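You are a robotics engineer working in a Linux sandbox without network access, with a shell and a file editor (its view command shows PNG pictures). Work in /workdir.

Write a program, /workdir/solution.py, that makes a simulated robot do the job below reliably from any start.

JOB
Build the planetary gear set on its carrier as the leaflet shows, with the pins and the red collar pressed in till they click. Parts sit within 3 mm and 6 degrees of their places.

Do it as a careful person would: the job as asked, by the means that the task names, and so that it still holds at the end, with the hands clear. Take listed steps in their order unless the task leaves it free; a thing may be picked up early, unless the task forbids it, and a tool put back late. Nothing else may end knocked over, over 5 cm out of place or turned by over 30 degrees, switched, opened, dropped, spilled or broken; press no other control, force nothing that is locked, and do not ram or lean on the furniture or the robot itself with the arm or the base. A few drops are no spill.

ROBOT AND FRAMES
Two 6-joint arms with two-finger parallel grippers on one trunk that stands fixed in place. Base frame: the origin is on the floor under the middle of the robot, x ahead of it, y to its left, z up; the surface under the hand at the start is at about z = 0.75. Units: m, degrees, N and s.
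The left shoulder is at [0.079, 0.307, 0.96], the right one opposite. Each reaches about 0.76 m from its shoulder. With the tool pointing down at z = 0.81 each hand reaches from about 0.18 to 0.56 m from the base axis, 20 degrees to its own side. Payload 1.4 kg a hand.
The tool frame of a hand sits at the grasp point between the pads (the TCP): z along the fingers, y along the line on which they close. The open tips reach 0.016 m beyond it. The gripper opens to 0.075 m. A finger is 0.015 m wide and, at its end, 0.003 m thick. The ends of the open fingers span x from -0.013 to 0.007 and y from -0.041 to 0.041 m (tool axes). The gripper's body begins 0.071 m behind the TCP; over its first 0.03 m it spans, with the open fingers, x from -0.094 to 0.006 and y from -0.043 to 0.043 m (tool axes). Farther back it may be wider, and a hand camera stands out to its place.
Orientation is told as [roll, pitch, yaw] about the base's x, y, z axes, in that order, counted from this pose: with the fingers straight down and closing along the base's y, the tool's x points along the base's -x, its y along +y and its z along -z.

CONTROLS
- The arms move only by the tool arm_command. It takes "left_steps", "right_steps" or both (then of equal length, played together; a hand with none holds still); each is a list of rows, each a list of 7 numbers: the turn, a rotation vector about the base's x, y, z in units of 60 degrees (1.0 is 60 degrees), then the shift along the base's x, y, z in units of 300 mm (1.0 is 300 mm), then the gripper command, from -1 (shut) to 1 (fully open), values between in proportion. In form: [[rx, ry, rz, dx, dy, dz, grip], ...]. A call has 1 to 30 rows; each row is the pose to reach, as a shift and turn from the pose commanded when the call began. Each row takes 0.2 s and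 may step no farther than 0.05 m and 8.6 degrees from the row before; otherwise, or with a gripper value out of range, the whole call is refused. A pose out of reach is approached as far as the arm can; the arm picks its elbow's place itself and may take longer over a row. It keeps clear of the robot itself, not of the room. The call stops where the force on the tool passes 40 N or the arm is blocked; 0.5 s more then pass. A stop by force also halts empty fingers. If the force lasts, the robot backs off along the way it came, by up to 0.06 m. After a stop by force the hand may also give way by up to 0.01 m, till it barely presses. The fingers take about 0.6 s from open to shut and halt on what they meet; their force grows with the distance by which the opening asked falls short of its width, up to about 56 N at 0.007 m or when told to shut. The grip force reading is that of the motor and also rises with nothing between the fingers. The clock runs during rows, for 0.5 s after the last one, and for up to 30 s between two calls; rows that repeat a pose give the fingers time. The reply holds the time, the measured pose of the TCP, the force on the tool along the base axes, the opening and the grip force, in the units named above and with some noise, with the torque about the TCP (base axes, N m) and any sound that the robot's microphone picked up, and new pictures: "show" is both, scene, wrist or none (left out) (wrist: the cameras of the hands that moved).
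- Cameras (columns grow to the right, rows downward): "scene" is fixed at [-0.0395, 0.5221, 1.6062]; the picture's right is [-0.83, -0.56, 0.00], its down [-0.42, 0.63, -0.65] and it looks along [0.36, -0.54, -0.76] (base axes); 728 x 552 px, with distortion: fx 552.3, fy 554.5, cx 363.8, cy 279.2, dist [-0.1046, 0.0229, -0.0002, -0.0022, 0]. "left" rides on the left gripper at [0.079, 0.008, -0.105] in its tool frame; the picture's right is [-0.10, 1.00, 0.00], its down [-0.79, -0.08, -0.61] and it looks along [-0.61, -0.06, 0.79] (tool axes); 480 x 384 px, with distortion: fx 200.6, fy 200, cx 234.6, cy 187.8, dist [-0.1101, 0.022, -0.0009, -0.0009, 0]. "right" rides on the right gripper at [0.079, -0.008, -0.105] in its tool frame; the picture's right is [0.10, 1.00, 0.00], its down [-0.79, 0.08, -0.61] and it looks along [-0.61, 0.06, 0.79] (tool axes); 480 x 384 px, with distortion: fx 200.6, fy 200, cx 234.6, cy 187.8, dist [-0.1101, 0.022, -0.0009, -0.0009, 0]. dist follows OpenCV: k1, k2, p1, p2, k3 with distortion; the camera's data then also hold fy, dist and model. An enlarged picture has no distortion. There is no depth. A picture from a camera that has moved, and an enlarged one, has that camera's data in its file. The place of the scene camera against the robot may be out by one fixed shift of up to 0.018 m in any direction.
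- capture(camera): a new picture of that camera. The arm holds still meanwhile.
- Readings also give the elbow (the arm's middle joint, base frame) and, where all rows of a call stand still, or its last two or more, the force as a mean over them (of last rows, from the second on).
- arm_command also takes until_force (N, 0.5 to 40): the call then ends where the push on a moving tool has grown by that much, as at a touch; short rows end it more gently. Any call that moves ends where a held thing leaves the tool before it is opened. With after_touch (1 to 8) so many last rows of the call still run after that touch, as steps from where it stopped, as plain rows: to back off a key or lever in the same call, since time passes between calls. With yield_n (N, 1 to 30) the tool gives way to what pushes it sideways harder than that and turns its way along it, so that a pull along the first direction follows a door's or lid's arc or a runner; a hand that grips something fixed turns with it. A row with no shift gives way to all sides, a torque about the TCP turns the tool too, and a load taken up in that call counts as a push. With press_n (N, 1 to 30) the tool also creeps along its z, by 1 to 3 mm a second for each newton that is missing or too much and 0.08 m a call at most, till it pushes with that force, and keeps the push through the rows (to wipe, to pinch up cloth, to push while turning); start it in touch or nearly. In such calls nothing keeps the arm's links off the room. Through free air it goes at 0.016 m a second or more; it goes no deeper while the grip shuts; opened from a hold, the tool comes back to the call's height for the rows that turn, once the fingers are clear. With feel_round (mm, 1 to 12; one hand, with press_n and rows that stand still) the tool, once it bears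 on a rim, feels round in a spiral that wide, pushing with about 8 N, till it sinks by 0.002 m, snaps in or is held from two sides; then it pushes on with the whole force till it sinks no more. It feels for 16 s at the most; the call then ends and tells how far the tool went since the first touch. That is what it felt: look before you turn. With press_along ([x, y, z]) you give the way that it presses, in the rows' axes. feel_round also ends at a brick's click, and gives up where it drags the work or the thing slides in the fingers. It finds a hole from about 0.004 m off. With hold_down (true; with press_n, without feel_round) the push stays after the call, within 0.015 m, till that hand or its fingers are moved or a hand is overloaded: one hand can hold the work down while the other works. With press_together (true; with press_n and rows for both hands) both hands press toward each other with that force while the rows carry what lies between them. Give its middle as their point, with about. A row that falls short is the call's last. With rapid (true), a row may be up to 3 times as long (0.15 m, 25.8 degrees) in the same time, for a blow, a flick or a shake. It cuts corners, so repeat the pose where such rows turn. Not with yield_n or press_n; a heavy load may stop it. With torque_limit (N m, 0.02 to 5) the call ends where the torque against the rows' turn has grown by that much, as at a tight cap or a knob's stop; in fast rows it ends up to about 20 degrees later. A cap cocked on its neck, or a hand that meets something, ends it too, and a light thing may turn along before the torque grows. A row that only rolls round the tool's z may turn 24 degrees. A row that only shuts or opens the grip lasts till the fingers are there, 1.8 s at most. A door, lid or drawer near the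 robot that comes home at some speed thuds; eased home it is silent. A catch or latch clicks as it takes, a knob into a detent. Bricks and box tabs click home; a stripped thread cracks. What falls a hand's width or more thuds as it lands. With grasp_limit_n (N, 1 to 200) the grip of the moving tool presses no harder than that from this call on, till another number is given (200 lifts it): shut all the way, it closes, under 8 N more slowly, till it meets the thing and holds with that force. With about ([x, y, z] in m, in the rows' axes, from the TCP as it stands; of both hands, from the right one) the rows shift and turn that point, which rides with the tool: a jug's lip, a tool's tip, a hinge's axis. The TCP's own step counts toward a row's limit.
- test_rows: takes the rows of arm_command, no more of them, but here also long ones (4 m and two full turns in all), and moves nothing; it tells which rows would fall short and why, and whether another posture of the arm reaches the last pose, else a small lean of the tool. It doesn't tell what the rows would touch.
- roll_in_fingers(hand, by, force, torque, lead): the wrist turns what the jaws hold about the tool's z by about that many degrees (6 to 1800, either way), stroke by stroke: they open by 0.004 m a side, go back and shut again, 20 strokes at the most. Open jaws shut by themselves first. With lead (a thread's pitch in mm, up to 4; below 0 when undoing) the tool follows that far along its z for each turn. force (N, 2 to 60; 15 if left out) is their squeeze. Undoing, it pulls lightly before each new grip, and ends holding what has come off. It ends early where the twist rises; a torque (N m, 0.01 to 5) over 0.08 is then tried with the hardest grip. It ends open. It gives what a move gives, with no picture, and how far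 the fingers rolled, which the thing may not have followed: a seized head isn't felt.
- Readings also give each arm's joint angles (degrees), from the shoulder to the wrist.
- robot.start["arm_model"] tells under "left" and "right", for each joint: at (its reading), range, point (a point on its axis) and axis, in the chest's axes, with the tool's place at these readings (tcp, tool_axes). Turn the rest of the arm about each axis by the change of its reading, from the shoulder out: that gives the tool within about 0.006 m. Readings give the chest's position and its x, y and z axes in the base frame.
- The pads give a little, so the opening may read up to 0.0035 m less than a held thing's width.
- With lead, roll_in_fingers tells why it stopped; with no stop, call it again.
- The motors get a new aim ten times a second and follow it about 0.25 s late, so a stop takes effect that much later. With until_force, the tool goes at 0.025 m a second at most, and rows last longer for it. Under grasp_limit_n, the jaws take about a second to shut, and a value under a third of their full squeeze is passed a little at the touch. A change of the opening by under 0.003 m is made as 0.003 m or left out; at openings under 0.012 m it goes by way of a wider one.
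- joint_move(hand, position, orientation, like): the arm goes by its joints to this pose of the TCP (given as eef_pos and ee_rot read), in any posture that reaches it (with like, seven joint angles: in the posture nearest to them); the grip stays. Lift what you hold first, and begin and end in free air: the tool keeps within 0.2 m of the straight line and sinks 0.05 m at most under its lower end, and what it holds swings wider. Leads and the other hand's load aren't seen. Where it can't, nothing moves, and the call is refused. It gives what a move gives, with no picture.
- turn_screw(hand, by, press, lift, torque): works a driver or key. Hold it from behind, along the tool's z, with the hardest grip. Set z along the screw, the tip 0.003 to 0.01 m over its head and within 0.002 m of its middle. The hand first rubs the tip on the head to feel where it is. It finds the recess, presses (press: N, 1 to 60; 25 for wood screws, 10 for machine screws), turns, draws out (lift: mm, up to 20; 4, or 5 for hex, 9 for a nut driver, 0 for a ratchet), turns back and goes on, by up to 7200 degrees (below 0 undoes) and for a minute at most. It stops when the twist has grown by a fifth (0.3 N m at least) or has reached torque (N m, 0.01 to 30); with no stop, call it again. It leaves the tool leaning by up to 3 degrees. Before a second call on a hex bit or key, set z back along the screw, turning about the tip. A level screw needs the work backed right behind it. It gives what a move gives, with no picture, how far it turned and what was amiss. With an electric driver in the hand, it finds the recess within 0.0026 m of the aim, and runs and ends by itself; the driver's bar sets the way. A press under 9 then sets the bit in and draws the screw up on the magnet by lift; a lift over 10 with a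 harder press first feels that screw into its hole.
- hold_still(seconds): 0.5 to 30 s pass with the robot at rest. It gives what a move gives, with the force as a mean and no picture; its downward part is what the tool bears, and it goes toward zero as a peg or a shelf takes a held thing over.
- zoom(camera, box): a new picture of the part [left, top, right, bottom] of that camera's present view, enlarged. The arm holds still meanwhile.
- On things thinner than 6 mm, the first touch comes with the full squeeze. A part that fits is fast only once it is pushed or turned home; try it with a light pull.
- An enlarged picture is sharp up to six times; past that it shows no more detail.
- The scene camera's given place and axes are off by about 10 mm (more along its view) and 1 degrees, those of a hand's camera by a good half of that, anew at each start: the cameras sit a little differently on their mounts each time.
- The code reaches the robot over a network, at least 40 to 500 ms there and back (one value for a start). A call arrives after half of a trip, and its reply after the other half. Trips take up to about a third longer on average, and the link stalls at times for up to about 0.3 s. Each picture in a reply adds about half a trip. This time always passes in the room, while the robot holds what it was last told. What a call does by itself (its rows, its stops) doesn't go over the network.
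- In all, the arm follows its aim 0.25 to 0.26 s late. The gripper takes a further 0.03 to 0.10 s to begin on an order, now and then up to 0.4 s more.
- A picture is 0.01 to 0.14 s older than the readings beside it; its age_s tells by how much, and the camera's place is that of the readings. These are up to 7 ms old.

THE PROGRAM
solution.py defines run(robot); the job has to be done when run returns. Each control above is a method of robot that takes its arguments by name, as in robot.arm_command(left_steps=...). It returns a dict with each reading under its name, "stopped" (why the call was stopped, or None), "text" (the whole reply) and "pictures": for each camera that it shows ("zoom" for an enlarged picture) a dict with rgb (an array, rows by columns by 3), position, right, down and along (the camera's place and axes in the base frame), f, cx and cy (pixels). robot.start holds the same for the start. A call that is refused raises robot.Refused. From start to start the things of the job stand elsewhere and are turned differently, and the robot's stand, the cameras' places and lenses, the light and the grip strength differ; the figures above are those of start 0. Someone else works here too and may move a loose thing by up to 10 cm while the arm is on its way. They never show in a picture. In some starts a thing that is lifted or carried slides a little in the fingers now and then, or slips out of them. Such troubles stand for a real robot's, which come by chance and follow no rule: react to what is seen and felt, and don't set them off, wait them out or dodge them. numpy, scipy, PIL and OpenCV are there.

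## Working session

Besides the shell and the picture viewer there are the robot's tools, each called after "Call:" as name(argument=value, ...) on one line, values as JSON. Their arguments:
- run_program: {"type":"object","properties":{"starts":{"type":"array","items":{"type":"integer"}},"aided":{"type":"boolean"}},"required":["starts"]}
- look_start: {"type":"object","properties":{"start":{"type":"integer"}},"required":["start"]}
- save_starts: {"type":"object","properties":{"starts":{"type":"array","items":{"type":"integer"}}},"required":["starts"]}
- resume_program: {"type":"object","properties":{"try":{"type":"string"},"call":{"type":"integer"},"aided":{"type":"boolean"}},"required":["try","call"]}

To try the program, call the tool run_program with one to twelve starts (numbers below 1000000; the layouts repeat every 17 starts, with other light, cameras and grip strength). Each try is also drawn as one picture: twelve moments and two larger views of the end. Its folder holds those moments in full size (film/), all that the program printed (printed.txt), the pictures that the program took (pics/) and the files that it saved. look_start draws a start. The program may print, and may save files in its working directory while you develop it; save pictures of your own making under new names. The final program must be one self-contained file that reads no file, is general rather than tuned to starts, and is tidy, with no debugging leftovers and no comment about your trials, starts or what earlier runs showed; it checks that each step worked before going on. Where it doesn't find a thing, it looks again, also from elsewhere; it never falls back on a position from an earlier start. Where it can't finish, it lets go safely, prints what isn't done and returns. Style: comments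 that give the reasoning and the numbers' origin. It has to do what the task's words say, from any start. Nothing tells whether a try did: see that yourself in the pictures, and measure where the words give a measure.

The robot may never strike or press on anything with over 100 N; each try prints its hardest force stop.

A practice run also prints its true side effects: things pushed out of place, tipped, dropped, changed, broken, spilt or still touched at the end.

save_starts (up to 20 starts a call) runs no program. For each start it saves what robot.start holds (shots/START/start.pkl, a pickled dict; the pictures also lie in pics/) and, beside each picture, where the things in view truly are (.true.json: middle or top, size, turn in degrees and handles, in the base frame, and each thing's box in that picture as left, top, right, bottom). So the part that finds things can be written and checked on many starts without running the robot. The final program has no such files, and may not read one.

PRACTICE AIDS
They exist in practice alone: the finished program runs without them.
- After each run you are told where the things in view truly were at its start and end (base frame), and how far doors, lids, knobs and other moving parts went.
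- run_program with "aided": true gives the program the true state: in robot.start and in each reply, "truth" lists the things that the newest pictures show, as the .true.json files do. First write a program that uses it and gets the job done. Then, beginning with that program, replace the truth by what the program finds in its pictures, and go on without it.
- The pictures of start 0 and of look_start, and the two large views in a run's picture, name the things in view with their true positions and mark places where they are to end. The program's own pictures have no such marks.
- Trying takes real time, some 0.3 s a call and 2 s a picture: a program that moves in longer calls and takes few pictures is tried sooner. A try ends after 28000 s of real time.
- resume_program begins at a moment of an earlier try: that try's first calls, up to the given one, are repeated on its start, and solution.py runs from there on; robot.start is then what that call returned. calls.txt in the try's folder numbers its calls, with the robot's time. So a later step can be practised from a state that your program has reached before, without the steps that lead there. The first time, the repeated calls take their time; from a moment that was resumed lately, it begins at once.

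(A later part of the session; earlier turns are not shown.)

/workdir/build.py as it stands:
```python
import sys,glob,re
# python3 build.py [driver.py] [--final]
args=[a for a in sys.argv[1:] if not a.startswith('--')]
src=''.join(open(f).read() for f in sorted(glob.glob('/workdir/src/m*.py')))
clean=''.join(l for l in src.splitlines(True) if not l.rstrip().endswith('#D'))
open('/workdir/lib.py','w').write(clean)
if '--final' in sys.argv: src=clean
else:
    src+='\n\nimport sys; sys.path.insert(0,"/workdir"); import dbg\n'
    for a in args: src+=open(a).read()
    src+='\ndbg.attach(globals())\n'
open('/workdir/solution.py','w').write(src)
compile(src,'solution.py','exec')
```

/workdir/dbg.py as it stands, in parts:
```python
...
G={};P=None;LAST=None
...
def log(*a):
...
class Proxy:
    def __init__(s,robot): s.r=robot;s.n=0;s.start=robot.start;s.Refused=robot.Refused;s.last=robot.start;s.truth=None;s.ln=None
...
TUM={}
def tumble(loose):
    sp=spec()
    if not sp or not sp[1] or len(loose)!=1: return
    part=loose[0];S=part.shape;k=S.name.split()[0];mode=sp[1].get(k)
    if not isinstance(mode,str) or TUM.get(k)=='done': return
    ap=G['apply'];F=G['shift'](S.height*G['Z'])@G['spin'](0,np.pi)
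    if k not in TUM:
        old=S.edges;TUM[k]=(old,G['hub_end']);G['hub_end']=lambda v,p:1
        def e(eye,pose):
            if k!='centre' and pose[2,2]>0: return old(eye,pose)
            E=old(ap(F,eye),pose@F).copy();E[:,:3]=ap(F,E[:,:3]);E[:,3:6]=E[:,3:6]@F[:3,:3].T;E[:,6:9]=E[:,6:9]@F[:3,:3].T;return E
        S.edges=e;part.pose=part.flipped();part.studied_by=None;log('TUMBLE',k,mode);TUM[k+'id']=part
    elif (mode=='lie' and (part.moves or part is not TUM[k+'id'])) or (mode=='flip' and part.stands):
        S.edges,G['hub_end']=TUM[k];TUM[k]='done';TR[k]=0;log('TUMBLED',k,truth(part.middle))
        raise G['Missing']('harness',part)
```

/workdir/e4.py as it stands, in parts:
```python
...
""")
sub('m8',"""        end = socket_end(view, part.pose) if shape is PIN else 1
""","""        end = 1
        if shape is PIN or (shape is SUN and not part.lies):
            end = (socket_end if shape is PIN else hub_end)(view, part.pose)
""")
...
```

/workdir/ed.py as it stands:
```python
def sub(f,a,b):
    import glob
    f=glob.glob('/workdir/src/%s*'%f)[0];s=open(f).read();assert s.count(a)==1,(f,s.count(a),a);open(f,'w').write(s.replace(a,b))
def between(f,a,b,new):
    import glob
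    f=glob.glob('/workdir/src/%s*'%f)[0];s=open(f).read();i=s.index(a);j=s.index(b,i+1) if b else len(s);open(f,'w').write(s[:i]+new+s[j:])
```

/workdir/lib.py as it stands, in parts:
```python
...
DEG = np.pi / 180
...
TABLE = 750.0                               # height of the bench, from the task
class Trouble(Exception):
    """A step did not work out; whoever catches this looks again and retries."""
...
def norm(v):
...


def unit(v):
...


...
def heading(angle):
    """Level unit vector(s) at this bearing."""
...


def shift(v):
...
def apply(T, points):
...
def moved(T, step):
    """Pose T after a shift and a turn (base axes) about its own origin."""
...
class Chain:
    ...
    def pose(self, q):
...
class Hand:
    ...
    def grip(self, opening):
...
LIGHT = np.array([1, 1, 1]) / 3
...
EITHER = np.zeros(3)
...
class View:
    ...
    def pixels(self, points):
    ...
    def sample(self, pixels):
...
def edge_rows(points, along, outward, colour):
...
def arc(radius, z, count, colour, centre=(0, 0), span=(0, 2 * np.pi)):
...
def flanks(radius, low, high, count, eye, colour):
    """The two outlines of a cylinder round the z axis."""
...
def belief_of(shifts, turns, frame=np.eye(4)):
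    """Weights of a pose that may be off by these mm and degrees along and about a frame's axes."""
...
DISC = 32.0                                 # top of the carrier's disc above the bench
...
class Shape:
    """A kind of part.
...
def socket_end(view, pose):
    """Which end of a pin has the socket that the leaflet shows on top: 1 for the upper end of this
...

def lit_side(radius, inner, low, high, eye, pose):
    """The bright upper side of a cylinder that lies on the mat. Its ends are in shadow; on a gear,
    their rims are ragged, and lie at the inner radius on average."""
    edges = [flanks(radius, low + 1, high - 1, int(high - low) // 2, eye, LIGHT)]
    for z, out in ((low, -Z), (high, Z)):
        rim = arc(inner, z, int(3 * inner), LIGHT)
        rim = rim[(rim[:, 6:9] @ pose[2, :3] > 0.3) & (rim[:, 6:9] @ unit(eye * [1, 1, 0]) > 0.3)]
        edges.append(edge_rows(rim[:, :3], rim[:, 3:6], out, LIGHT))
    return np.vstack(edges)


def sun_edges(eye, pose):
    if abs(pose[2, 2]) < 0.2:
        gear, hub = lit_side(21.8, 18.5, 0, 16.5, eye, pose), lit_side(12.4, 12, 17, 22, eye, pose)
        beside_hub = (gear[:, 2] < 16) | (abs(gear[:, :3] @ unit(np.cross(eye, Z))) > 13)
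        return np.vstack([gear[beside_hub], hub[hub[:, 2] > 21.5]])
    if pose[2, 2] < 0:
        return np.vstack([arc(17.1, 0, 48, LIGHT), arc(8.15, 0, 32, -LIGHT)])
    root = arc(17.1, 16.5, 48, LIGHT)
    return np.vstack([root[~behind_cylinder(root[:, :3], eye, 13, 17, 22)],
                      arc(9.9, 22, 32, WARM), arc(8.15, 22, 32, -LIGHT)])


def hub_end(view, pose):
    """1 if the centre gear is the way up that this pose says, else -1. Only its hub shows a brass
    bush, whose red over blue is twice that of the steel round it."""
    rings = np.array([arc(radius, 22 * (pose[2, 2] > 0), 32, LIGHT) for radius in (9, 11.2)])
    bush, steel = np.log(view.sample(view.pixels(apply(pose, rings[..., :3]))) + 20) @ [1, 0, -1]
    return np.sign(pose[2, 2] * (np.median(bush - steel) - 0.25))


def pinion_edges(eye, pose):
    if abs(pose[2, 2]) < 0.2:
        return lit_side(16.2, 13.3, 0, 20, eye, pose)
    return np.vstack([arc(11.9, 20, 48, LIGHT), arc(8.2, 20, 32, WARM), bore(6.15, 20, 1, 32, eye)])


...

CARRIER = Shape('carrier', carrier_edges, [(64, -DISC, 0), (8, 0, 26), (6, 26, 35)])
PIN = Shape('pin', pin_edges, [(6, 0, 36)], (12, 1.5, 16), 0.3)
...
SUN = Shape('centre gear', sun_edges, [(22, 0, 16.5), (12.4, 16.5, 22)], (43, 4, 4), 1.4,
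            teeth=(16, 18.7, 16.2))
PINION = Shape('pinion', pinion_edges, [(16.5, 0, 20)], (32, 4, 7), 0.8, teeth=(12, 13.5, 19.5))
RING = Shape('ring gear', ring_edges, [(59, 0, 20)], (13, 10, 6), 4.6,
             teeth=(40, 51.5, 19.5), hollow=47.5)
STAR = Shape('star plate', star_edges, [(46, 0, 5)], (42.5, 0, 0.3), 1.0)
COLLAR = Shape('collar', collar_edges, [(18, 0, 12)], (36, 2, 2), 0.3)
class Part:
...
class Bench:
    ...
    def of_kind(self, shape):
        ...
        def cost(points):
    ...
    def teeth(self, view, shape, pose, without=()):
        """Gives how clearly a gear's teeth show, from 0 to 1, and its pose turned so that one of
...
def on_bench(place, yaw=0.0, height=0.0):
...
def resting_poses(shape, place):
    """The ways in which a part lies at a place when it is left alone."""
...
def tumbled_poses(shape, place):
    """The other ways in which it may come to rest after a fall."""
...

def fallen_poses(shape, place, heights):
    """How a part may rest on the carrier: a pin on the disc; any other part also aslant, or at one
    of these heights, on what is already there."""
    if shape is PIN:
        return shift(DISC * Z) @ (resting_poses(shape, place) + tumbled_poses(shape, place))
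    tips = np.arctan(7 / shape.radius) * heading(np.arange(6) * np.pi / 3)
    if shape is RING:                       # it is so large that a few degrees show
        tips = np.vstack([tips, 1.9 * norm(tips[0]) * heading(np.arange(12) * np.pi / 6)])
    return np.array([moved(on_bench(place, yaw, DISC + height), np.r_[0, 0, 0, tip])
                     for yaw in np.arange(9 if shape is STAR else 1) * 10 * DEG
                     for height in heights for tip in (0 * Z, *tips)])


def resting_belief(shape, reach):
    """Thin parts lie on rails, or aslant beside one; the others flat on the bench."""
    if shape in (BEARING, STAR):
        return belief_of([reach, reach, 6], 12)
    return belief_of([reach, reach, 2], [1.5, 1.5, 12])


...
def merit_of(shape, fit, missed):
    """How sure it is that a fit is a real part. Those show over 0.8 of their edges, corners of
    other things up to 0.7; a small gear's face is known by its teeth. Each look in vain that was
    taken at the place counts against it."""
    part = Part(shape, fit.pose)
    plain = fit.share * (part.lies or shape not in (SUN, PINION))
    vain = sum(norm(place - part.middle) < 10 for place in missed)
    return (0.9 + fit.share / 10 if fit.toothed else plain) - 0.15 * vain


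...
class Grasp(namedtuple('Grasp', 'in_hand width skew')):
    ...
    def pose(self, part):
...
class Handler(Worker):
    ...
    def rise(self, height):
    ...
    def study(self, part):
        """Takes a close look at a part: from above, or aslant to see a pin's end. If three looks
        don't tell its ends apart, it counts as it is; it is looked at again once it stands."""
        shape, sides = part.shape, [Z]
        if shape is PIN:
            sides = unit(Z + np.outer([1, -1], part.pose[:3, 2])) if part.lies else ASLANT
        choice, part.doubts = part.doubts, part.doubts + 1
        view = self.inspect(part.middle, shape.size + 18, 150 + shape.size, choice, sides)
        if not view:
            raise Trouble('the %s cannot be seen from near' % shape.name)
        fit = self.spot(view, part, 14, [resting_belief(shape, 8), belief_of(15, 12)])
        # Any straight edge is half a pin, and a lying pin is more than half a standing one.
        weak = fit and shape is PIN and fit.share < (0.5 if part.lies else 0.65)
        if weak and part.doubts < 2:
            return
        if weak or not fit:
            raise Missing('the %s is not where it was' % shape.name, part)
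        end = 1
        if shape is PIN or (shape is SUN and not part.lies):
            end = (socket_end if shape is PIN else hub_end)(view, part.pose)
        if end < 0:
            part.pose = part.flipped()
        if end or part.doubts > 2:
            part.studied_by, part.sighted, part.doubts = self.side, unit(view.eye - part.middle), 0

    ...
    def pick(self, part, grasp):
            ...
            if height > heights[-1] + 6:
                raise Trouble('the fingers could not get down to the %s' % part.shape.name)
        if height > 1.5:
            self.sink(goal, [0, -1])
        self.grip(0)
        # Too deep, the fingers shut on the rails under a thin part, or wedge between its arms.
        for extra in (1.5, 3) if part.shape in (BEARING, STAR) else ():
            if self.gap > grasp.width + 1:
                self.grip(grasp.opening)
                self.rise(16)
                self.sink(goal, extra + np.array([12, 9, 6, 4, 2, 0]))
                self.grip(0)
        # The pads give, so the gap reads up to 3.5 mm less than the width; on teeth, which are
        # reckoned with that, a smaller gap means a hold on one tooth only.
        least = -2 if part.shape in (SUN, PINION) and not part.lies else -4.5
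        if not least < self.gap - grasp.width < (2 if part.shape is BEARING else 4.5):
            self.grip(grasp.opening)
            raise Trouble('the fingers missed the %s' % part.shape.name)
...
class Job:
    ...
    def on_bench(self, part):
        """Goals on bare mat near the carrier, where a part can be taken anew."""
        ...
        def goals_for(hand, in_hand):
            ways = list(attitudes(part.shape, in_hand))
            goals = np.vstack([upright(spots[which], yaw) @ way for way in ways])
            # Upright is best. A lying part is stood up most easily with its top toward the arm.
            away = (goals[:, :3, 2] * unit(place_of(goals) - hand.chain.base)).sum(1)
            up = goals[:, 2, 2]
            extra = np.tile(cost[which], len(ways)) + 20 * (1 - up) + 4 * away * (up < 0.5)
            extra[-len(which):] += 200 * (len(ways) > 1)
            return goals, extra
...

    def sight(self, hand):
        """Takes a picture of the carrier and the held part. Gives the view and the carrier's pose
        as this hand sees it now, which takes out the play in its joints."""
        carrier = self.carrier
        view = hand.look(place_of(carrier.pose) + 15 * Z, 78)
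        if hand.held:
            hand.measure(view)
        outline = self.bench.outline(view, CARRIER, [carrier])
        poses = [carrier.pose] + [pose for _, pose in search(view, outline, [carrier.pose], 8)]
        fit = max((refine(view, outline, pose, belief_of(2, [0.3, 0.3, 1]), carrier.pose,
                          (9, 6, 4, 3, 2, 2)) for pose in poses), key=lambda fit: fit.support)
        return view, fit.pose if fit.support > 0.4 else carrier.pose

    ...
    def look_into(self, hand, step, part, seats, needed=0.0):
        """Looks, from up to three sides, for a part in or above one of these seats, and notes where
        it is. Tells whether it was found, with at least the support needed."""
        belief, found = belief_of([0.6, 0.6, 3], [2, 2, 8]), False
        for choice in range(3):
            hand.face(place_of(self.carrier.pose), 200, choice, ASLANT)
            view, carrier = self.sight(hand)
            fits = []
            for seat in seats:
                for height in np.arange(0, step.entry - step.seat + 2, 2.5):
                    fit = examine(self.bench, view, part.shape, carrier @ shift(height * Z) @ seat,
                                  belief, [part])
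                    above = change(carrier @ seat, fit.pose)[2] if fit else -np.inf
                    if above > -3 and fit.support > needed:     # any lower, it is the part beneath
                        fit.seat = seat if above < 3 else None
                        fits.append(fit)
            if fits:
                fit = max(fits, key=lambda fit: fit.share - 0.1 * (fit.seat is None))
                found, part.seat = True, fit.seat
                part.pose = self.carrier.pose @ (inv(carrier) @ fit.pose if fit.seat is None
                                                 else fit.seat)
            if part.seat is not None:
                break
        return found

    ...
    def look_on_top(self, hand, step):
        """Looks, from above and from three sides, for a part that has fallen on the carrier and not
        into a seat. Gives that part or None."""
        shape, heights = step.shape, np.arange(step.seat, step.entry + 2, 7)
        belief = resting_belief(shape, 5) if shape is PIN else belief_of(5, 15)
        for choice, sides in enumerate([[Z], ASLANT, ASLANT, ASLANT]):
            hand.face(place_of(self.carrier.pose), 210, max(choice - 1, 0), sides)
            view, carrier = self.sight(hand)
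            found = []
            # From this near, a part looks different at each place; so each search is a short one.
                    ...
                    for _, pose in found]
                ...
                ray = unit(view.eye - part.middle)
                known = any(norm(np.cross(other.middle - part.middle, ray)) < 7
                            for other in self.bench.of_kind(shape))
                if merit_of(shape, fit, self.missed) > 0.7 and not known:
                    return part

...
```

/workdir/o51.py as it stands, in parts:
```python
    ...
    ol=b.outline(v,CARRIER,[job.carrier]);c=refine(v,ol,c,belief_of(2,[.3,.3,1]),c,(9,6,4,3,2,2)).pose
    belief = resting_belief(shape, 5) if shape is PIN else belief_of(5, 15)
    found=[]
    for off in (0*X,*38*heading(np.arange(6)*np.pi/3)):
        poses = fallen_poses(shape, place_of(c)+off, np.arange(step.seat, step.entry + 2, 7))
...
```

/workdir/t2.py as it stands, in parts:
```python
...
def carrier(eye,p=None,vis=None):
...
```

```bash
cd /workdir && cat > e5.py <<'E'
from ed import *
between('m4','def hub_end','def pinion_edges','')
sub('m4',"CARRIER = Shape('carrier'",'''def upper_end(view, shape, pose):
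    """1 if the centre gear or the collar is the way up that this pose says, else -1. The gear's top
    shows a brass bush, with twice the red over blue of the steel round it; the collar's underside
    shows a bore, which is darker than the face by over a third."""
    z = shape.height * (pose[2, 2] > 0)
    rings = np.array([arc(radius, z, 32, LIGHT) for radius in (9 if shape is SUN else 4.5, 11.2)])
    inner, outer = np.log(view.sample(view.pixels(apply(pose, rings[..., :3]))) + 20)
    step = np.median(inner - outer, 0)
    dbg.log('upper end', step[0] - step[2], step.mean(), pose[2, 2])  #D
    return np.sign(pose[2, 2] * (step[0] - step[2] - 0.25 if shape is SUN else step.mean() + 0.25))


CARRIER = Shape('carrier\'''')
sub('m8',"""        end = 1
        if shape is PIN or (shape is SUN and not part.lies):
            end = (socket_end if shape is PIN else hub_end)(view, part.pose)
""","""        end = socket_end(view, part.pose) if shape is PIN else 1
        if shape in (SUN, COLLAR) and not part.lies:
            end = upper_end(view, shape, part.pose)
""")
between('m4','def lit_side','def sun_edges','''def lit_side(radius, inner, low, high, eye, pose):
    """The upper side of a cylinder that lies, which is brighter than the mat though not than the
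    carrier. Its ends are in shadow; on a gear their rims are ragged about the inner radius."""
    colour = LIGHT if pose[2, 3] < TABLE + DISC else EITHER
    edges = [flanks(radius, low + 1, high - 1, int(high - low) // 2, eye, colour)]
    for z, out in ((low, -Z), (high, Z)):
        rim = arc(inner, z, int(3 * inner), colour)
        rim = rim[(rim[:, 6:9] @ pose[2, :3] > 0.3) & (rim[:, 6:9] @ unit(eye * [1, 1, 0]) > 0.3)]
        edges.append(edge_rows(rim[:, :3], rim[:, 3:6], out, colour))
    return np.vstack(edges)


''')
between('m7','def fallen_poses','def resting_belief','''def fallen_poses(shape, place, heights):
    """How a part may rest on the carrier: on the disc as on the bench; all but a pin also aslant,
    or at one of these heights, on what is already there."""
    tumbled = shift(DISC * Z) @ tumbled_poses(shape, place)
    if shape is PIN:
        return [*shift(DISC * Z) @ resting_poses(shape, place), *tumbled]
    tips = np.arctan(7 / shape.radius) * heading(np.arange(6) * np.pi / 3)
    if shape is RING:                       # it is so large that a few degrees show
        tips = np.vstack([tips, 1.9 * norm(tips[0]) * heading(np.arange(12) * np.pi / 6)])
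    return [moved(on_bench(place, yaw, DISC + height), np.r_[0, 0, 0, tip])
            for yaw in np.arange(9 if shape is STAR else 1) * 10 * DEG
            for height in heights for tip in (0 * Z, *tips)] + list(tumbled)


''')
sub('m7',"""    other things up to 0.7; a small gear's face is known by its teeth. Each look in vain that was
    taken at the place counts against it.\"\"\"
    part = Part(shape, fit.pose)
    plain = fit.share * (part.lies or shape not in (SUN, PINION))
""","""    other things up to 0.7; a gear's face is known by its teeth. Each look in vain that was taken
    at the place counts against it.\"\"\"
    part = Part(shape, fit.pose)
    plain = fit.share * (part.lies or not shape.teeth)
""")
sub('m9',"""                known = any(norm(np.cross(other.middle - part.middle, ray)) < 7
                            for other in self.bench.of_kind(shape))
                if merit_of(shape, fit, self.missed) > 0.7 and not known:
""","""                known = any(norm(np.cross(other.middle - part.middle, ray)) < 7 for other in alike)
                # The teeth of a ring that lies aslant are in shadow, but nothing here is like it.
                sure = merit_of(shape, fit, self.missed) > 0.7 or (shape is RING and fit.share > 0.5)
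                if sure and not known:
""")
sub('m9',"""        belief = resting_belief(shape, 5) if shape is PIN else belief_of(5, 15)
""","""        belief = resting_belief(shape, 5) if shape is PIN else belief_of(5, 15)
        alike = self.bench.of_kind(shape) + self.bench.of_kind(SUN) * (shape is PINION)
""")
sub('m9',"""            view, carrier = self.sight(hand)
            found = []""","""            view, carrier = self.sight(hand, 65 + shape.size * 0.8)
            found = []""")
sub('m9',"def sight(self, hand):","def sight(self, hand, radius=78):")
sub('m9',"15 * Z, 78)","15 * Z, radius)")
sub('m9',"""            # Upright is best. A lying part is stood up most easily with its top toward the arm.
""","""            # Upright is best, the more so after moves that didn't get there. A lying part is stood
            # up most easily with its top toward the arm.
""")
sub('m9',"""            extra = np.tile(cost[which], len(ways)) + 20 * (1 - up) + 4 * away * (up < 0.5)
""","""            extra = np.tile(cost[which], len(ways)) + 4 * away * (up < 0.5)
            extra += 20 * max(1, part.moves) * (1 - up)
""")
sub('m8',"""            self.grip(grasp.opening)
            raise Trouble('the fingers missed""","""            if self.gap < 3:                            # they may have dipped into a hole
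                self.rise(16)
            self.grip(grasp.opening)
            raise Trouble('the fingers missed""")
sub('m4',"(42.5, 0, 0.3)","(42.5, 0, -0.5)")
s=open('dbg.py').read()
s=s.replace("old=S.edges;TUM[k]=(old,G['hub_end']);G['hub_end']=lambda v,p:1","old=S.edges;TUM[k]=(old,RG['upper_end']);RG['upper_end']=lambda v,s,p:1").replace("S.edges,G['hub_end']=TUM[k]","S.edges,RG['upper_end']=TUM[k]").replace("    ap=G['apply'];F=","    RG=type(part).__init__.__globals__;ap=G['apply'];F=").replace("if k!='centre' and pose[2,2]>0","if k=='pinion' and pose[2,2]>0").replace("part is not TUM[k+'id']))","part.lies))").replace("(mode=='flip' and part.stands)","(mode=='flip' and part.stands and part.moves)")
open('dbg.py','w').write(s)
E
python3 e5.py && python3 build.py; sed -i "s/^CASES=.*/CASES=[('041_start110',(711,713,716,718),PINION),('041_start112',(1002,1004,1007,1009),RING),('040_start89',(654,658),PINION),('041_start115',(736,738),PINION)]/" o51.py; ls runs/041_start115/d | grep sight | awk -F_ '$1>=726 && $1<=742' | tr '\n' ' '; rm -f v/a.png; python3 o51.py
```

```text
0728_sight.jpg 0731_sight.jpg 0733_sight.jpg 0735_sight.jpg 0737_sight.jpg 0740_sight.jpg 0742_sight.jpg 041_start110 711 2.6s 
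    0.58 0.60 0.60 0 [478.76 -75.43 798.22] 101
041_start110 713 4.3s 
    0.51 0.57 0.59 0 [480.53 -71.14 801.51] 86 
    0.49 0.50 0.50 0 [506.06 -63.37 801.64] 84
041_start110 716 4.1s 
    0.51 0.80 0.80 0 [483.66 -69.53 799.76] 92 
    0.32 0.32 0.74 0 [509.04 -24.23 797.89] 27
041_start110 718 7.6s 
    0.58 0.63 0.63 0 [480.14 -70.   798.57] 92 
    0.40 0.50 0.50 0 [483.9  -36.81 812.19] 2
041_start112 1002 8.8s 
    0.30 0.57 0.76 0 [446.67  -1.2  791.47] 27 
    0.25 0.26 0.27 0 [464.79 -27.24 791.19] 12
041_start112 1004 10.5s 
    0.49 0.55 0.76 0 [448.36  -3.04 793.71] 15 
    0.42 0.49 0.68 0 [448.91  -4.5  793.21] 13
041_start112 1007 13.0s 
    0.27 0.26 0.27 0 [454.33 -17.99 791.26] 10 
    0.25 0.26 0.26 0 [462.86 -48.07 807.31] 10
041_start112 1009 16.4s 
    0.32 0.32 0.32 0 [448.58  -8.16 791.22] 18 
    0.27 0.32 0.32 0 [462.78  -5.3  793.15] 16
040_start89 654 3.8s 
    0.46 0.90 0.90 1 [469.44  74.94 819.95] 22 
    0.84 0.88 0.88 1 [469.87  74.31 818.91] 23
040_start89 658 4.2s 
    0.81 0.89 0.89 1 [469.33  76.49 819.22] 22 
    0.80 0.87 0.87 1 [471.7   72.33 814.99] 23Traceback (most recent call last):
  File "/workdir/o51.py", line 8, in <module>
    job,h,v=ld(run,n);b=job.bench;c=job.carrier.pose;t=time.time()
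            ~~^^^^^^^
  File "/workdir/off.py", line 68, in ld
    side,q,gap,lens,target,S=pickle.load(open(d+'/d/%04d.pkl'%n,'rb'));dbg.restore(job,S,vars(lib));h=job.hands[side=='right'];h.q=q;h.gap=gap
                                         ~~~~^^^^^^^^^^^^^^^^^^^^^^^^
FileNotFoundError: [Errno 2] No such file or directory: '/workdir/runs/041_start115/d/0736.pkl'
```

View /workdir/v/a.png

```text
The path /workdir/v/a.png does not exist. Please provide a valid path.
```

```bash
cd /workdir && cat > drop <<'E'
{120: {'centre':'flip','collar':'lie'}, 121: {'centre':'lie','collar':'flip'}, 123: {'centre':'flip','ring':1}, 125: {'centre':'lie','collar':'lie'}, 127: {'pin':2,'ring':1}, 129: {'pin':1,'ring':2,'star':1}}
E
python3 build.py
```

```text
(no output)
```

Call:
run_program(starts=[120,121,123,125,127,129], aided=true)

```text
start 120: the program ran to its end; ended at 2469 s after 1445 calls; force stops 0; side effects: none; picture: runs/042_start120/film.png
truly, at the start (base frame, m): needle thrust bearing middle [0.305, -0.088, 0.764], turned -90.0 degrees; centre gear middle [0.261, -0.297, 0.761], turned -122.0 degrees; planet pinion middle [0.415, 0.178, 0.76], turned -129.0 degrees; planet pinion middle [0.263, 0.158, 0.76], turned 96.0 degrees; planet pinion middle [0.563, -0.144, 0.76], turned 84.0 degrees; planet pinion middle [0.444, 0.292, 0.76], turned 93.0 degrees; ring gear middle [0.425, -0.255, 0.76], turned -23.0 degrees; star plate middle [0.305, 0.006, 0.764], turned -45.0 degrees; pinion pin middle [0.465, 0.18, 0.756], turned 104.0 degrees; pinion pin middle [0.53, 0.213, 0.756], turned -56.0 degrees; pinion pin middle [0.495, 0.362, 0.756], turned 61.0 degrees; pinion pin middle [0.441, 0.227, 0.756], turned 174.0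 degrees; lock collar middle [0.302, -0.227, 0.756], turned 151.0 degrees; bore plug middle [0.31, 0.456, 0.76], turned -90.0 degrees; bore plug middle [0.31, 0.404, 0.76], turned -90.0 degrees; bore plug middle [0.31, 0.508, 0.76], turned -90.0 degrees
truly, at the end (base frame, m): needle thrust bearing middle [0.46, -0.03, 0.784], turned -43.0 degrees; centre gear middle [0.46, -0.03, 0.797], turned -46.0 degrees; planet pinion middle [0.495, -0.03, 0.792], turned -119.0 degrees; planet pinion middle [0.46, -0.065, 0.792], turned 29.0 degrees; planet pinion middle [0.425, -0.03, 0.792], turned 89.0 degrees; planet pinion middle [0.46, 0.005, 0.792], turned 3.0 degrees; ring gear middle [0.46, -0.03, 0.792], turned 0.0 degrees; star plate middle [0.46, -0.03, 0.804], turned -90.0 degrees; pinion pin middle [0.425, -0.03, 0.792], turned 74.0 degrees; pinion pin middle [0.46, -0.065, 0.792], turned 40.0 degrees; pinion pin middle [0.495, -0.03, 0.792], turned 72.0 degrees; pinion pin middle [0.46, 0.005, 0.792], turned 25.0 degrees; lock collar middle [0.46, -0.03, 0.814], turned 116.0 degrees; bore plug middle [0.31, 0.404, 0.76], turned -90.0 degrees; bore plug middle [0.31, 0.456, 0.76], turned -90.0 degrees; bore plug middle [0.31, 0.508, 0.76], turned -90.0 degrees
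The gear set is built.

start 121: the program ran to its end; ended at 2009 s after 1197 calls; force stops 0; side effects: none; picture: runs/042_start121/film.png
truly, at the start (base frame, m): needle thrust bearing middle [0.305, -0.138, 0.764], turned -90.0 degrees; centre gear middle [0.273, -0.297, 0.761], turned 166.0 degrees; planet pinion middle [0.261, 0.188, 0.76], turned -136.0 degrees; planet pinion middle [0.442, 0.167, 0.76], turned -75.0 degrees; planet pinion middle [0.526, 0.183, 0.76], turned -105.0 degrees; planet pinion middle [0.514, 0.064, 0.76], turned -178.0 degrees; ring gear middle [0.443, -0.306, 0.76], turned -23.0 degrees; star plate middle [0.305, -0.044, 0.764], turned -45.0 degrees; pinion pin middle [0.403, 0.028, 0.756], turned -136.0 degrees; pinion pin middle [0.394, -0.137, 0.756], turned 13.0 degrees; pinion pin middle [0.396, 0.077, 0.756], turned -47.0 degrees; pinion pin middle [0.466, 0.062, 0.756], turned 90.0 degrees; lock collar middle [0.298, -0.401, 0.756], turned -169.0 degrees; bore plug middle [0.31, 0.354, 0.76], turned -90.0 degrees; bore plug middle [0.31, 0.406, 0.76], turned -90.0 degrees; bore plug middle [0.31, 0.458, 0.76], turned -90.0 degrees
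truly, at the end (base frame, m): needle thrust bearing middle [0.46, -0.08, 0.784], turned -61.0 degrees; centre gear middle [0.46, -0.08, 0.797], turned -68.0 degrees; planet pinion middle [0.495, -0.08, 0.792], turned -179.0 degrees; planet pinion middle [0.425, -0.081, 0.792], turned -57.0 degrees; planet pinion middle [0.46, -0.046, 0.792], turned -176.0 degrees; planet pinion middle [0.461, -0.116, 0.792], turned 90.0 degrees; ring gear middle [0.46, -0.081, 0.792], turned 1.0 degrees; star plate middle [0.46, -0.08, 0.804], turned 1.0 degrees; pinion pin middle [0.495, -0.08, 0.792], turned 23.0 degrees; pinion pin middle [0.461, -0.116, 0.792], turned 18.0 degrees; pinion pin middle [0.46, -0.045, 0.793], turned -140.0 degrees; pinion pin middle [0.425, -0.081, 0.792], turned 78.0 degrees; lock collar middle [0.46, -0.08, 0.814], turned 132.0 degrees; bore plug middle [0.31, 0.406, 0.76], turned -90.0 degrees; bore plug middle [0.31, 0.458, 0.76], turned -90.0 degrees; bore plug middle [0.31, 0.354, 0.76], turned -90.0 degrees
The gear set is built.

start 123: the program ran to its end; ended at 3735 s after 2232 calls; force stops 0; side effects: none; picture: runs/042_start123/film.png
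truly, at the start (base frame, m): needle thrust bearing middle [0.345, 0.012, 0.764], turned -89.0 degrees; centre gear middle [0.348, -0.1, 0.761], turned 60.0 degrees; planet pinion middle [0.667, 0.331, 0.76], turned 5.0 degrees; planet pinion middle [0.497, 0.393, 0.76], turned -19.0 degrees; planet pinion middle [0.515, 0.179, 0.76], turned -156.0 degrees; planet pinion middle [0.506, 0.242, 0.76], turned 31.0 degrees; ring gear middle [0.482, -0.155, 0.76], turned 2.0 degrees; star plate middle [0.355, 0.106, 0.764], turned -45.0 degrees; pinion pin middle [0.546, 0.327, 0.756], turned -6.0 degrees; pinion pin middle [0.441, 0.196, 0.756], turned 169.0 degrees; pinion pin middle [0.315, 0.24, 0.756], turned 144.0 degrees; pinion pin middle [0.503, 0.451, 0.756], turned 104.0 degrees; lock collar middle [0.37, -0.207, 0.756], turned -96.0 degrees; bore plug middle [0.36, 0.504, 0.76], turned -90.0 degrees; bore plug middle [0.36, 0.556, 0.76], turned -90.0 degrees; bore plug middle [0.36, 0.608, 0.76], turned -90.0 degrees
truly, at the end (base frame, m): needle thrust bearing middle [0.511, 0.07, 0.784], turned -26.0 degrees; centre gear middle [0.511, 0.07, 0.797], turned 3.0 degrees; planet pinion middle [0.511, 0.034, 0.792], turned -93.0 degrees; planet pinion middle [0.476, 0.07, 0.792], turned -34.0 degrees; planet pinion middle [0.546, 0.069, 0.792], turned -156.0 degrees; planet pinion middle [0.511, 0.104, 0.792], turned -67.0 degrees; ring gear middle [0.511, 0.069, 0.792], turned -11.0 degrees; star plate middle [0.502, 0.242, 0.752], turned -45.0 degrees; pinion pin middle [0.546, 0.069, 0.792], turned 76.0 degrees; pinion pin middle [0.476, 0.07, 0.792], turned 57.0 degrees; pinion pin middle [0.511, 0.104, 0.792], turned 38.0 degrees; pinion pin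 middle [0.511, 0.034, 0.793], turned 63.0 degrees; lock collar middle [0.37, -0.207, 0.756], turned -96.0 degrees; bore plug middle [0.36, 0.504, 0.76], turned -90.0 degrees; bore plug middle [0.36, 0.556, 0.76], turned -90.0 degrees; bore plug middle [0.36, 0.608, 0.76], turned -90.0 degrees
solution.py:1253: RuntimeWarning: invalid value encountered in scalar divide
  fit.share = fit.agree.sum() / len(shape.seen_from(view.eye, fit.pose))
Stopped: the star plate does not go in
Not in place: star plate (1), collar (1)

start 125: the program ran to its end; ended at 2616 s after 1317 calls; force stops 0; side effects: none; picture: runs/042_start125/film.png
truly, at the start (base frame, m): needle thrust bearing middle [0.345, -0.041, 0.764], turned -85.0 degrees; centre gear middle [0.32, -0.289, 0.761], turned -180.0 degrees; planet pinion middle [0.324, 0.39, 0.76], turned 81.0 degrees; planet pinion middle [0.48, 0.175, 0.76], turned 30.0 degrees; planet pinion middle [0.301, 0.293, 0.76], turned -120.0 degrees; planet pinion middle [0.478, 0.329, 0.76], turned -138.0 degrees; ring gear middle [0.458, -0.213, 0.76], turned -76.0 degrees; star plate middle [0.355, 0.056, 0.764], turned -45.0 degrees; pinion pin middle [0.637, 0.305, 0.756], turned 80.0 degrees; pinion pin middle [0.586, 0.337, 0.756], turned 52.0 degrees; pinion pin middle [0.541, 0.195, 0.756], turned -37.0 degrees; pinion pin middle [0.554, -0.094, 0.756], turned 75.0 degrees; lock collar middle [0.317, -0.154, 0.756], turned -90.0 degrees; planet carrier middle [0.51, 0.02, 0.786], turned -90.0 degrees; bore plug middle [0.36, 0.454, 0.76], turned -90.0 degrees; bore plug middle [0.36, 0.506, 0.76], turned -90.0 degrees
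truly, at the end (base frame, m): needle thrust bearing middle [0.51, 0.02, 0.784], turned -41.0 degrees; centre gear middle [0.51, 0.02, 0.797], turned 37.0 degrees; planet pinion middle [0.545, 0.02, 0.792], turned 39.0 degrees; planet pinion middle [0.51, 0.054, 0.792], turned -48.0 degrees; planet pinion middle [0.51, -0.015, 0.792], turned -109.0 degrees; planet pinion middle [0.475, 0.019, 0.792], turned -168.0 degrees; ring gear middle [0.51, 0.019, 0.792], turned -60.0 degrees; star plate middle [0.511, 0.02, 0.804], turned -89.0 degrees; pinion pin middle [0.545, 0.02, 0.792], turned 129.0 degrees; pinion pin middle [0.51, 0.055, 0.792], turned 77.0 degrees; pinion pin middle [0.475, 0.019, 0.792], turned 50.0 degrees; pinion pin middle [0.51, -0.015, 0.792], turned -108.0 degrees; lock collar middle [0.51, 0.02, 0.814], turned 17.0 degrees; bore plug middle [0.36, 0.454, 0.76], turned -90.0 degrees; bore plug middle [0.36, 0.506, 0.76], turned -90.0 degrees; bore plug middle [0.36, 0.558, 0.76], turned -90.0 degrees
solution.py:1253: RuntimeWarning: invalid value encountered in scalar divide
  fit.share = fit.agree.sum() / len(shape.seen_from(view.eye, fit.pose))
The gear set is built.

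start 127: the program ran to its end; ended at 1983 s after 1171 calls; force stops 0; side effects: none; picture: runs/042_start127/film.png
truly, at the start (base frame, m): needle thrust bearing middle [0.355, -0.088, 0.764], turned -90.0 degrees; centre gear middle [0.324, -0.208, 0.761], turned 134.0 degrees; planet pinion middle [0.526, -0.162, 0.76], turned 96.0 degrees; planet pinion middle [0.564, 0.301, 0.76], turned 146.0 degrees; planet pinion middle [0.484, 0.182, 0.76], turned 86.0 degrees; planet pinion middle [0.49, 0.259, 0.76], turned 127.0 degrees; ring gear middle [0.488, -0.28, 0.76], turned -148.0 degrees; star plate middle [0.355, 0.006, 0.764], turned -45.0 degrees; pinion pin middle [0.598, 0.114, 0.756], turned -122.0 degrees; pinion pin middle [0.407, 0.133, 0.756], turned -94.0 degrees; pinion pin middle [0.449, -0.144, 0.756], turned -1.0 degrees; pinion pin middle [0.609, -0.08, 0.756], turned 112.0 degrees; lock collar middle [0.307, -0.348, 0.756], turned 174.0 degrees; planet carrier middle [0.51, -0.03, 0.786], turned -90.0 degrees; bore plug middle [0.36, 0.404, 0.76], turned -90.0 degrees; bore plug middle [0.36, 0.456, 0.76], turned -90.0 degrees
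truly, at the end (base frame, m): needle thrust bearing middle [0.51, -0.03, 0.784], turned -61.0 degrees; centre gear middle [0.51, -0.03, 0.797], turned 137.0 degrees; planet pinion middle [0.475, -0.03, 0.792], turned 86.0 degrees; planet pinion middle [0.51, 0.005, 0.792], turned 57.0 degrees; planet pinion middle [0.51, -0.065, 0.792], turned 114.0 degrees; planet pinion middle [0.545, -0.03, 0.792], turned 114.0 degrees; ring gear middle [0.51, -0.031, 0.792], turned -128.0 degrees; star plate middle [0.511, -0.03, 0.804], turned -90.0 degrees; pinion pin middle [0.475, -0.03, 0.792], turned -81.0 degrees; pinion pin middle [0.51, 0.005, 0.792], turned 143.0 degrees; pinion pin middle [0.51, -0.065, 0.792], turned -168.0 degrees; pinion pin middle [0.545, -0.03, 0.792], turned -76.0 degrees; lock collar middle [0.51, -0.03, 0.814], turned -121.0 degrees; bore plug middle [0.36, 0.404, 0.76], turned -90.0 degrees; bore plug middle [0.36, 0.456, 0.76], turned -90.0 degrees; bore plug middle [0.36, 0.508, 0.76], turned -90.0 degrees
The gear set is built.

start 129: the program ran to its end; ended at 2745 s after 1281 calls; force stops 0; side effects: none; picture: runs/042_start129/film.png
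truly, at the start (base frame, m): needle thrust bearing middle [0.305, -0.088, 0.764], turned -90.0 degrees; centre gear middle [0.262, -0.231, 0.761], turned 138.0 degrees; planet pinion middle [0.526, 0.227, 0.76], turned 90.0 degrees; planet pinion middle [0.432, 0.198, 0.76], turned -92.0 degrees; planet pinion middle [0.451, -0.172, 0.76], turned -66.0 degrees; planet pinion middle [0.492, 0.308, 0.76], turned -169.0 degrees; ring gear middle [0.371, -0.284, 0.76], turned -93.0 degrees; star plate middle [0.305, 0.006, 0.764], turned -45.0 degrees; pinion pin middle [0.436, 0.333, 0.756], turned -138.0 degrees; pinion pin middle [0.25, 0.117, 0.756], turned 10.0 degrees; pinion pin middle [0.369, 0.188, 0.756], turned 77.0 degrees; pinion pin middle [0.271, 0.201, 0.756], turned -172.0 degrees; lock collar middle [0.278, -0.151, 0.756], turned 125.0 degrees; bore plug middle [0.31, 0.456, 0.76], turned -90.0 degrees; bore plug middle [0.31, 0.404, 0.76], turned -90.0 degrees; bore plug middle [0.31, 0.508, 0.76], turned -90.0 degrees
truly, at the end (base frame, m): needle thrust bearing middle [0.46, -0.03, 0.784], turned -162.0 degrees; centre gear middle [0.46, -0.03, 0.797], turned 137.0 degrees; planet pinion middle [0.495, -0.03, 0.792], turned 88.0 degrees; planet pinion middle [0.46, -0.065, 0.792], turned 178.0 degrees; planet pinion middle [0.425, -0.03, 0.792], turned -91.0 degrees; planet pinion middle [0.46, 0.005, 0.792], turned 87.0 degrees; ring gear middle [0.49, -0.007, 0.793], turned -116.0 degrees; star plate middle [0.305, 0.006, 0.764], turned -45.0 degrees; pinion pin middle [0.425, -0.03, 0.792], turned 151.0 degrees; pinion pin middle [0.495, -0.03, 0.792], turned -120.0 degrees; pinion pin middle [0.46, 0.005, 0.792], turned 48.0 degrees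; pinion pin middle [0.46, -0.065, 0.792], turned 11.0 degrees; lock collar middle [0.278, -0.151, 0.756], turned 125.0 degrees; bore plug middle [0.31, 0.456, 0.76], turned -90.0 degrees; bore plug middle [0.31, 0.404, 0.76], turned -90.0 degrees; bore plug middle [0.31, 0.508, 0.76], turned -90.0 degrees
CRASH
Not in place: ring gear (1), star plate (1), collar (1)
```

```bash
cd /workdir && for r in 120 121 125; do echo == $r; grep -E "TROUBLE|FOUND|DROP|TUMBLE|upper end" runs/042_start$r/log.txt | awk '/TUMBLE|DROP/{f=1} f' | cut -c1-118 | sed 's/planet //; s/TROUBLE/!/' | head -24; done; echo == 123;  grep -E "TROUBLE|FOUND|DROP|TUMBLE|upper end|PICK|INSERT|miss|SEATED" runs/042_start123/log.txt | awk '/DROP ring/{f=1} f' | cut -c1-128 | head -34; echo == 129; grep -E "TROUBLE|FOUND|DROP|PICK|  top 0.[4-9]" runs/042_start129/log.txt | awk '/DROP ring/{f=1} f' | cut -c1-128 | head -20
```

```text
== 120
 548 TUMBLE centre flip
 628 TUMBLED centre centre gear [535.0 79.0 761.0] yaw -116.0 tilt 180
 628 ! harness
 631 FOUND centre gear [536.5 81.9 761.2] centre gear [535.0 79.0 761.0] yaw -116.0 tilt 180
 633 upper end -0.03 -0.02 1.00
 712 ! the centre gear is not where it was
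 715 FOUND centre gear [549.9 76.4 760.7] centre gear [549.0 74.0 761.0] yaw -11.0 tilt 0
 717 upper end 0.75 -0.33 1.00
1084 TUMBLE collar lie
1118 TUMBLED collar lock collar [482.0 -164.0 768.0] yaw 175.0 tilt 90
1118 ! harness
1121 FOUND collar [483.1 -164.4 767.9] lock collar [482.0 -164.0 768.0] yaw 175.0 tilt 90
1197 upper end 0.15 -0.68 1.00
1280 ! the collar is not where it was
1283 FOUND collar [528.9 136.9 755.8] lock collar [528.0 134.0 756.0] yaw 20.0 tilt 180
1285 upper end 0.14 -0.81 1.00
1400 upper end -0.00 0.00 1.00
== 121
 551 TUMBLE centre lie
 587 TUMBLED centre centre gear [514.0 -200.0 772.0] yaw 178.0 tilt 90
 587 ! harness
 590 FOUND centre gear [522.3 -200.5 772.1] centre gear [514.0 -200.0 772.0] yaw 178.0 tilt 90
 631 upper end 0.60 -0.34 0.99
 796 ! the pinion is not where it was
 801 FOUND pinion [538.1 118.2 760.3] pinion [531.0 117.0 760.0] yaw 163.0 tilt 0
 996 TUMBLE collar flip
1072 TUMBLED collar lock collar [511.0 -195.0 756.0] yaw 14.0 tilt 180
1072 ! harness
1075 FOUND collar [518.8 -195.8 755.8] lock collar [511.0 -195.0 756.0] yaw 14.0 tilt 180
1077 upper end 0.09 -0.82 1.00
1150 upper end -0.02 0.01 0.98
== 125
 589 TUMBLE centre lie
 629 TUMBLED centre centre gear [627.0 366.0 761.0] yaw 0.0 tilt 180
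 629 ! harness
 632 FOUND centre gear [626.7 366.6 761.2] centre gear [627.0 366.0 761.0] yaw 0.0 tilt 180
 634 upper end 0.04 -0.03 1.00
 740 upper end 0.77 -0.40 1.00
1081 TUMBLE collar lie
1118 TUMBLED collar lock collar [480.0 176.0 756.0] yaw -88.0 tilt 180
1118 ! harness
1121 FOUND collar [480.3 174.1 755.8] lock collar [480.0 176.0 756.0] yaw -88.0 tilt 180
1123 upper end -0.06 -0.92 1.00
1162 ! the collar is not where it was
1165 FOUND collar [496.7 117.0 755.7] lock collar [497.0 120.0 756.0] yaw 176.0 tilt 180
1167 upper end -0.25 -0.92 1.00
1272 upper end 0.01 -0.02 1.00
== 123
 927 DROP ring 8.72
 930 TROUBLE the ring gear slipped out of the fingers
 934 SEATED 0.82 [] centre gear [510.0 70.0 797.0] yaw 5.0 tilt 180
 936 SEATED 0.81 [] centre gear [510.0 70.0 797.0] yaw 5.0 tilt 180
 938 SEATED 0.62 [] planet carrier [510.0 70.0 786.0] yaw -90.0 tilt 0
 941 FOUND on carrier ring gear [495.7 68.8 802.4] 17.00 False ring gear [497.0 72.0 806.0] yaw 13.0 tilt 16
 945 PICK left ring gear [469.7 21.5 814.5 -10.9 30.7 -0.8] 0.00
 964 INSERT ring gear [0.0 0.0 0.0]
 984 miss [0.6 0.4 0.3] [0.2 -0.5 1.0] ring gear [510.0 70.0 793.0] yaw -11.0 tilt 1
 989 SEATED 0.81 [6.7 -0.3 6.6 -0.2 6.6 -0.2 3.7 4.3] ring gear [510.0 70.0 792.0] yaw -11.0 tilt 0
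 993 PICK left star plate [347.6 104.9 777.9 -0.4 24.6 -0.6] 0.00
1011 INSERT star plate [0.0 0.0 21.0]
1026 miss [-0.7 1.0 5.6] [0.0 0.1 0.2] star plate [510.0 70.0 811.0] yaw -90.0 tilt 1
1029 miss [0.2 0.4 5.2] [-0.6 -0.5 0.1] star plate [511.0 69.0 810.0] yaw -90.0 tilt 1
1032 INSERT star plate [0.0 0.0 21.0]
1047 miss [-0.6 1.0 5.1] [-0.4 -0.4 -0.3] star plate [510.0 70.0 810.0] yaw -90.0 tilt 1
1050 miss [0.8 0.4 5.9] [-1.6 -2.9 0.6] star plate [511.0 69.0 811.0] yaw -90.0 tilt 4
1053 INSERT star plate [0.0 0.0 21.0]
1068 miss [1.0 -1.2 6.8] [-0.1 -0.3 -0.1] star plate [512.0 68.0 812.0] yaw -90.0 tilt 1
1071 miss [0.9 -0.2 5.1] [-0.6 -0.2 -0.0] star plate [512.0 69.0 810.0] yaw -90.0 tilt 0
1074 INSERT star plate [0.0 0.0 21.0]
1089 miss [0.1 0.4 5.1] [-0.7 -0.8 0.2] star plate [511.0 69.0 810.0] yaw -90.0 tilt 2
1092 miss [0.7 0.3 5.7] [-1.4 -1.9 0.3] star plate [512.0 69.0 811.0] yaw -90.0 tilt 3
1095 INSERT star plate [0.0 0.0 21.0]
1110 miss [0.1 0.2 4.8] [-0.2 -0.1 -0.3] star plate [511.0 69.0 810.0] yaw -91.0 tilt 1
1113 miss [0.4 0.1 5.2] [-0.6 -1.0 -0.4] star plate [511.0 69.0 810.0] yaw -91.0 tilt 2
1114 TROUBLE the star plate does not go in
1134 PICK left star plate [495.1 241.9 763.4 -0.7 24.7 0.5] 0.00
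1152 INSERT star plate [0.0 0.0 21.0]
1167 miss [0.3 -0.0 5.0] [-0.1 -0.8 0.4] star plate [511.0 69.0 810.0] yaw -90.0 tilt 2
1170 miss [0.7 -0.1 5.1] [-0.4 -1.3 0.3] star plate [511.0 69.0 810.0] yaw -90.0 tilt 2
1173 INSERT star plate [0.0 0.0 21.0]
1188 miss [0.5 0.6 5.1] [-0.8 -1.0 -0.2] star plate [511.0 70.0 810.0] yaw -90.0 tilt 2
1191 miss [0.7 0.4 5.3] [-1.6 -0.9 -0.4] star plate [512.0 69.0 811.0] yaw -91.0 tilt 2
== 129
 981 DROP ring 27.47
 984 TROUBLE the ring gear slipped out of the fingers
1073 TROUBLE a ring gear cannot be found
1142 TROUBLE a ring gear cannot be found
1210 TROUBLE a ring gear cannot be found
1280 TROUBLE a ring gear cannot be found
```

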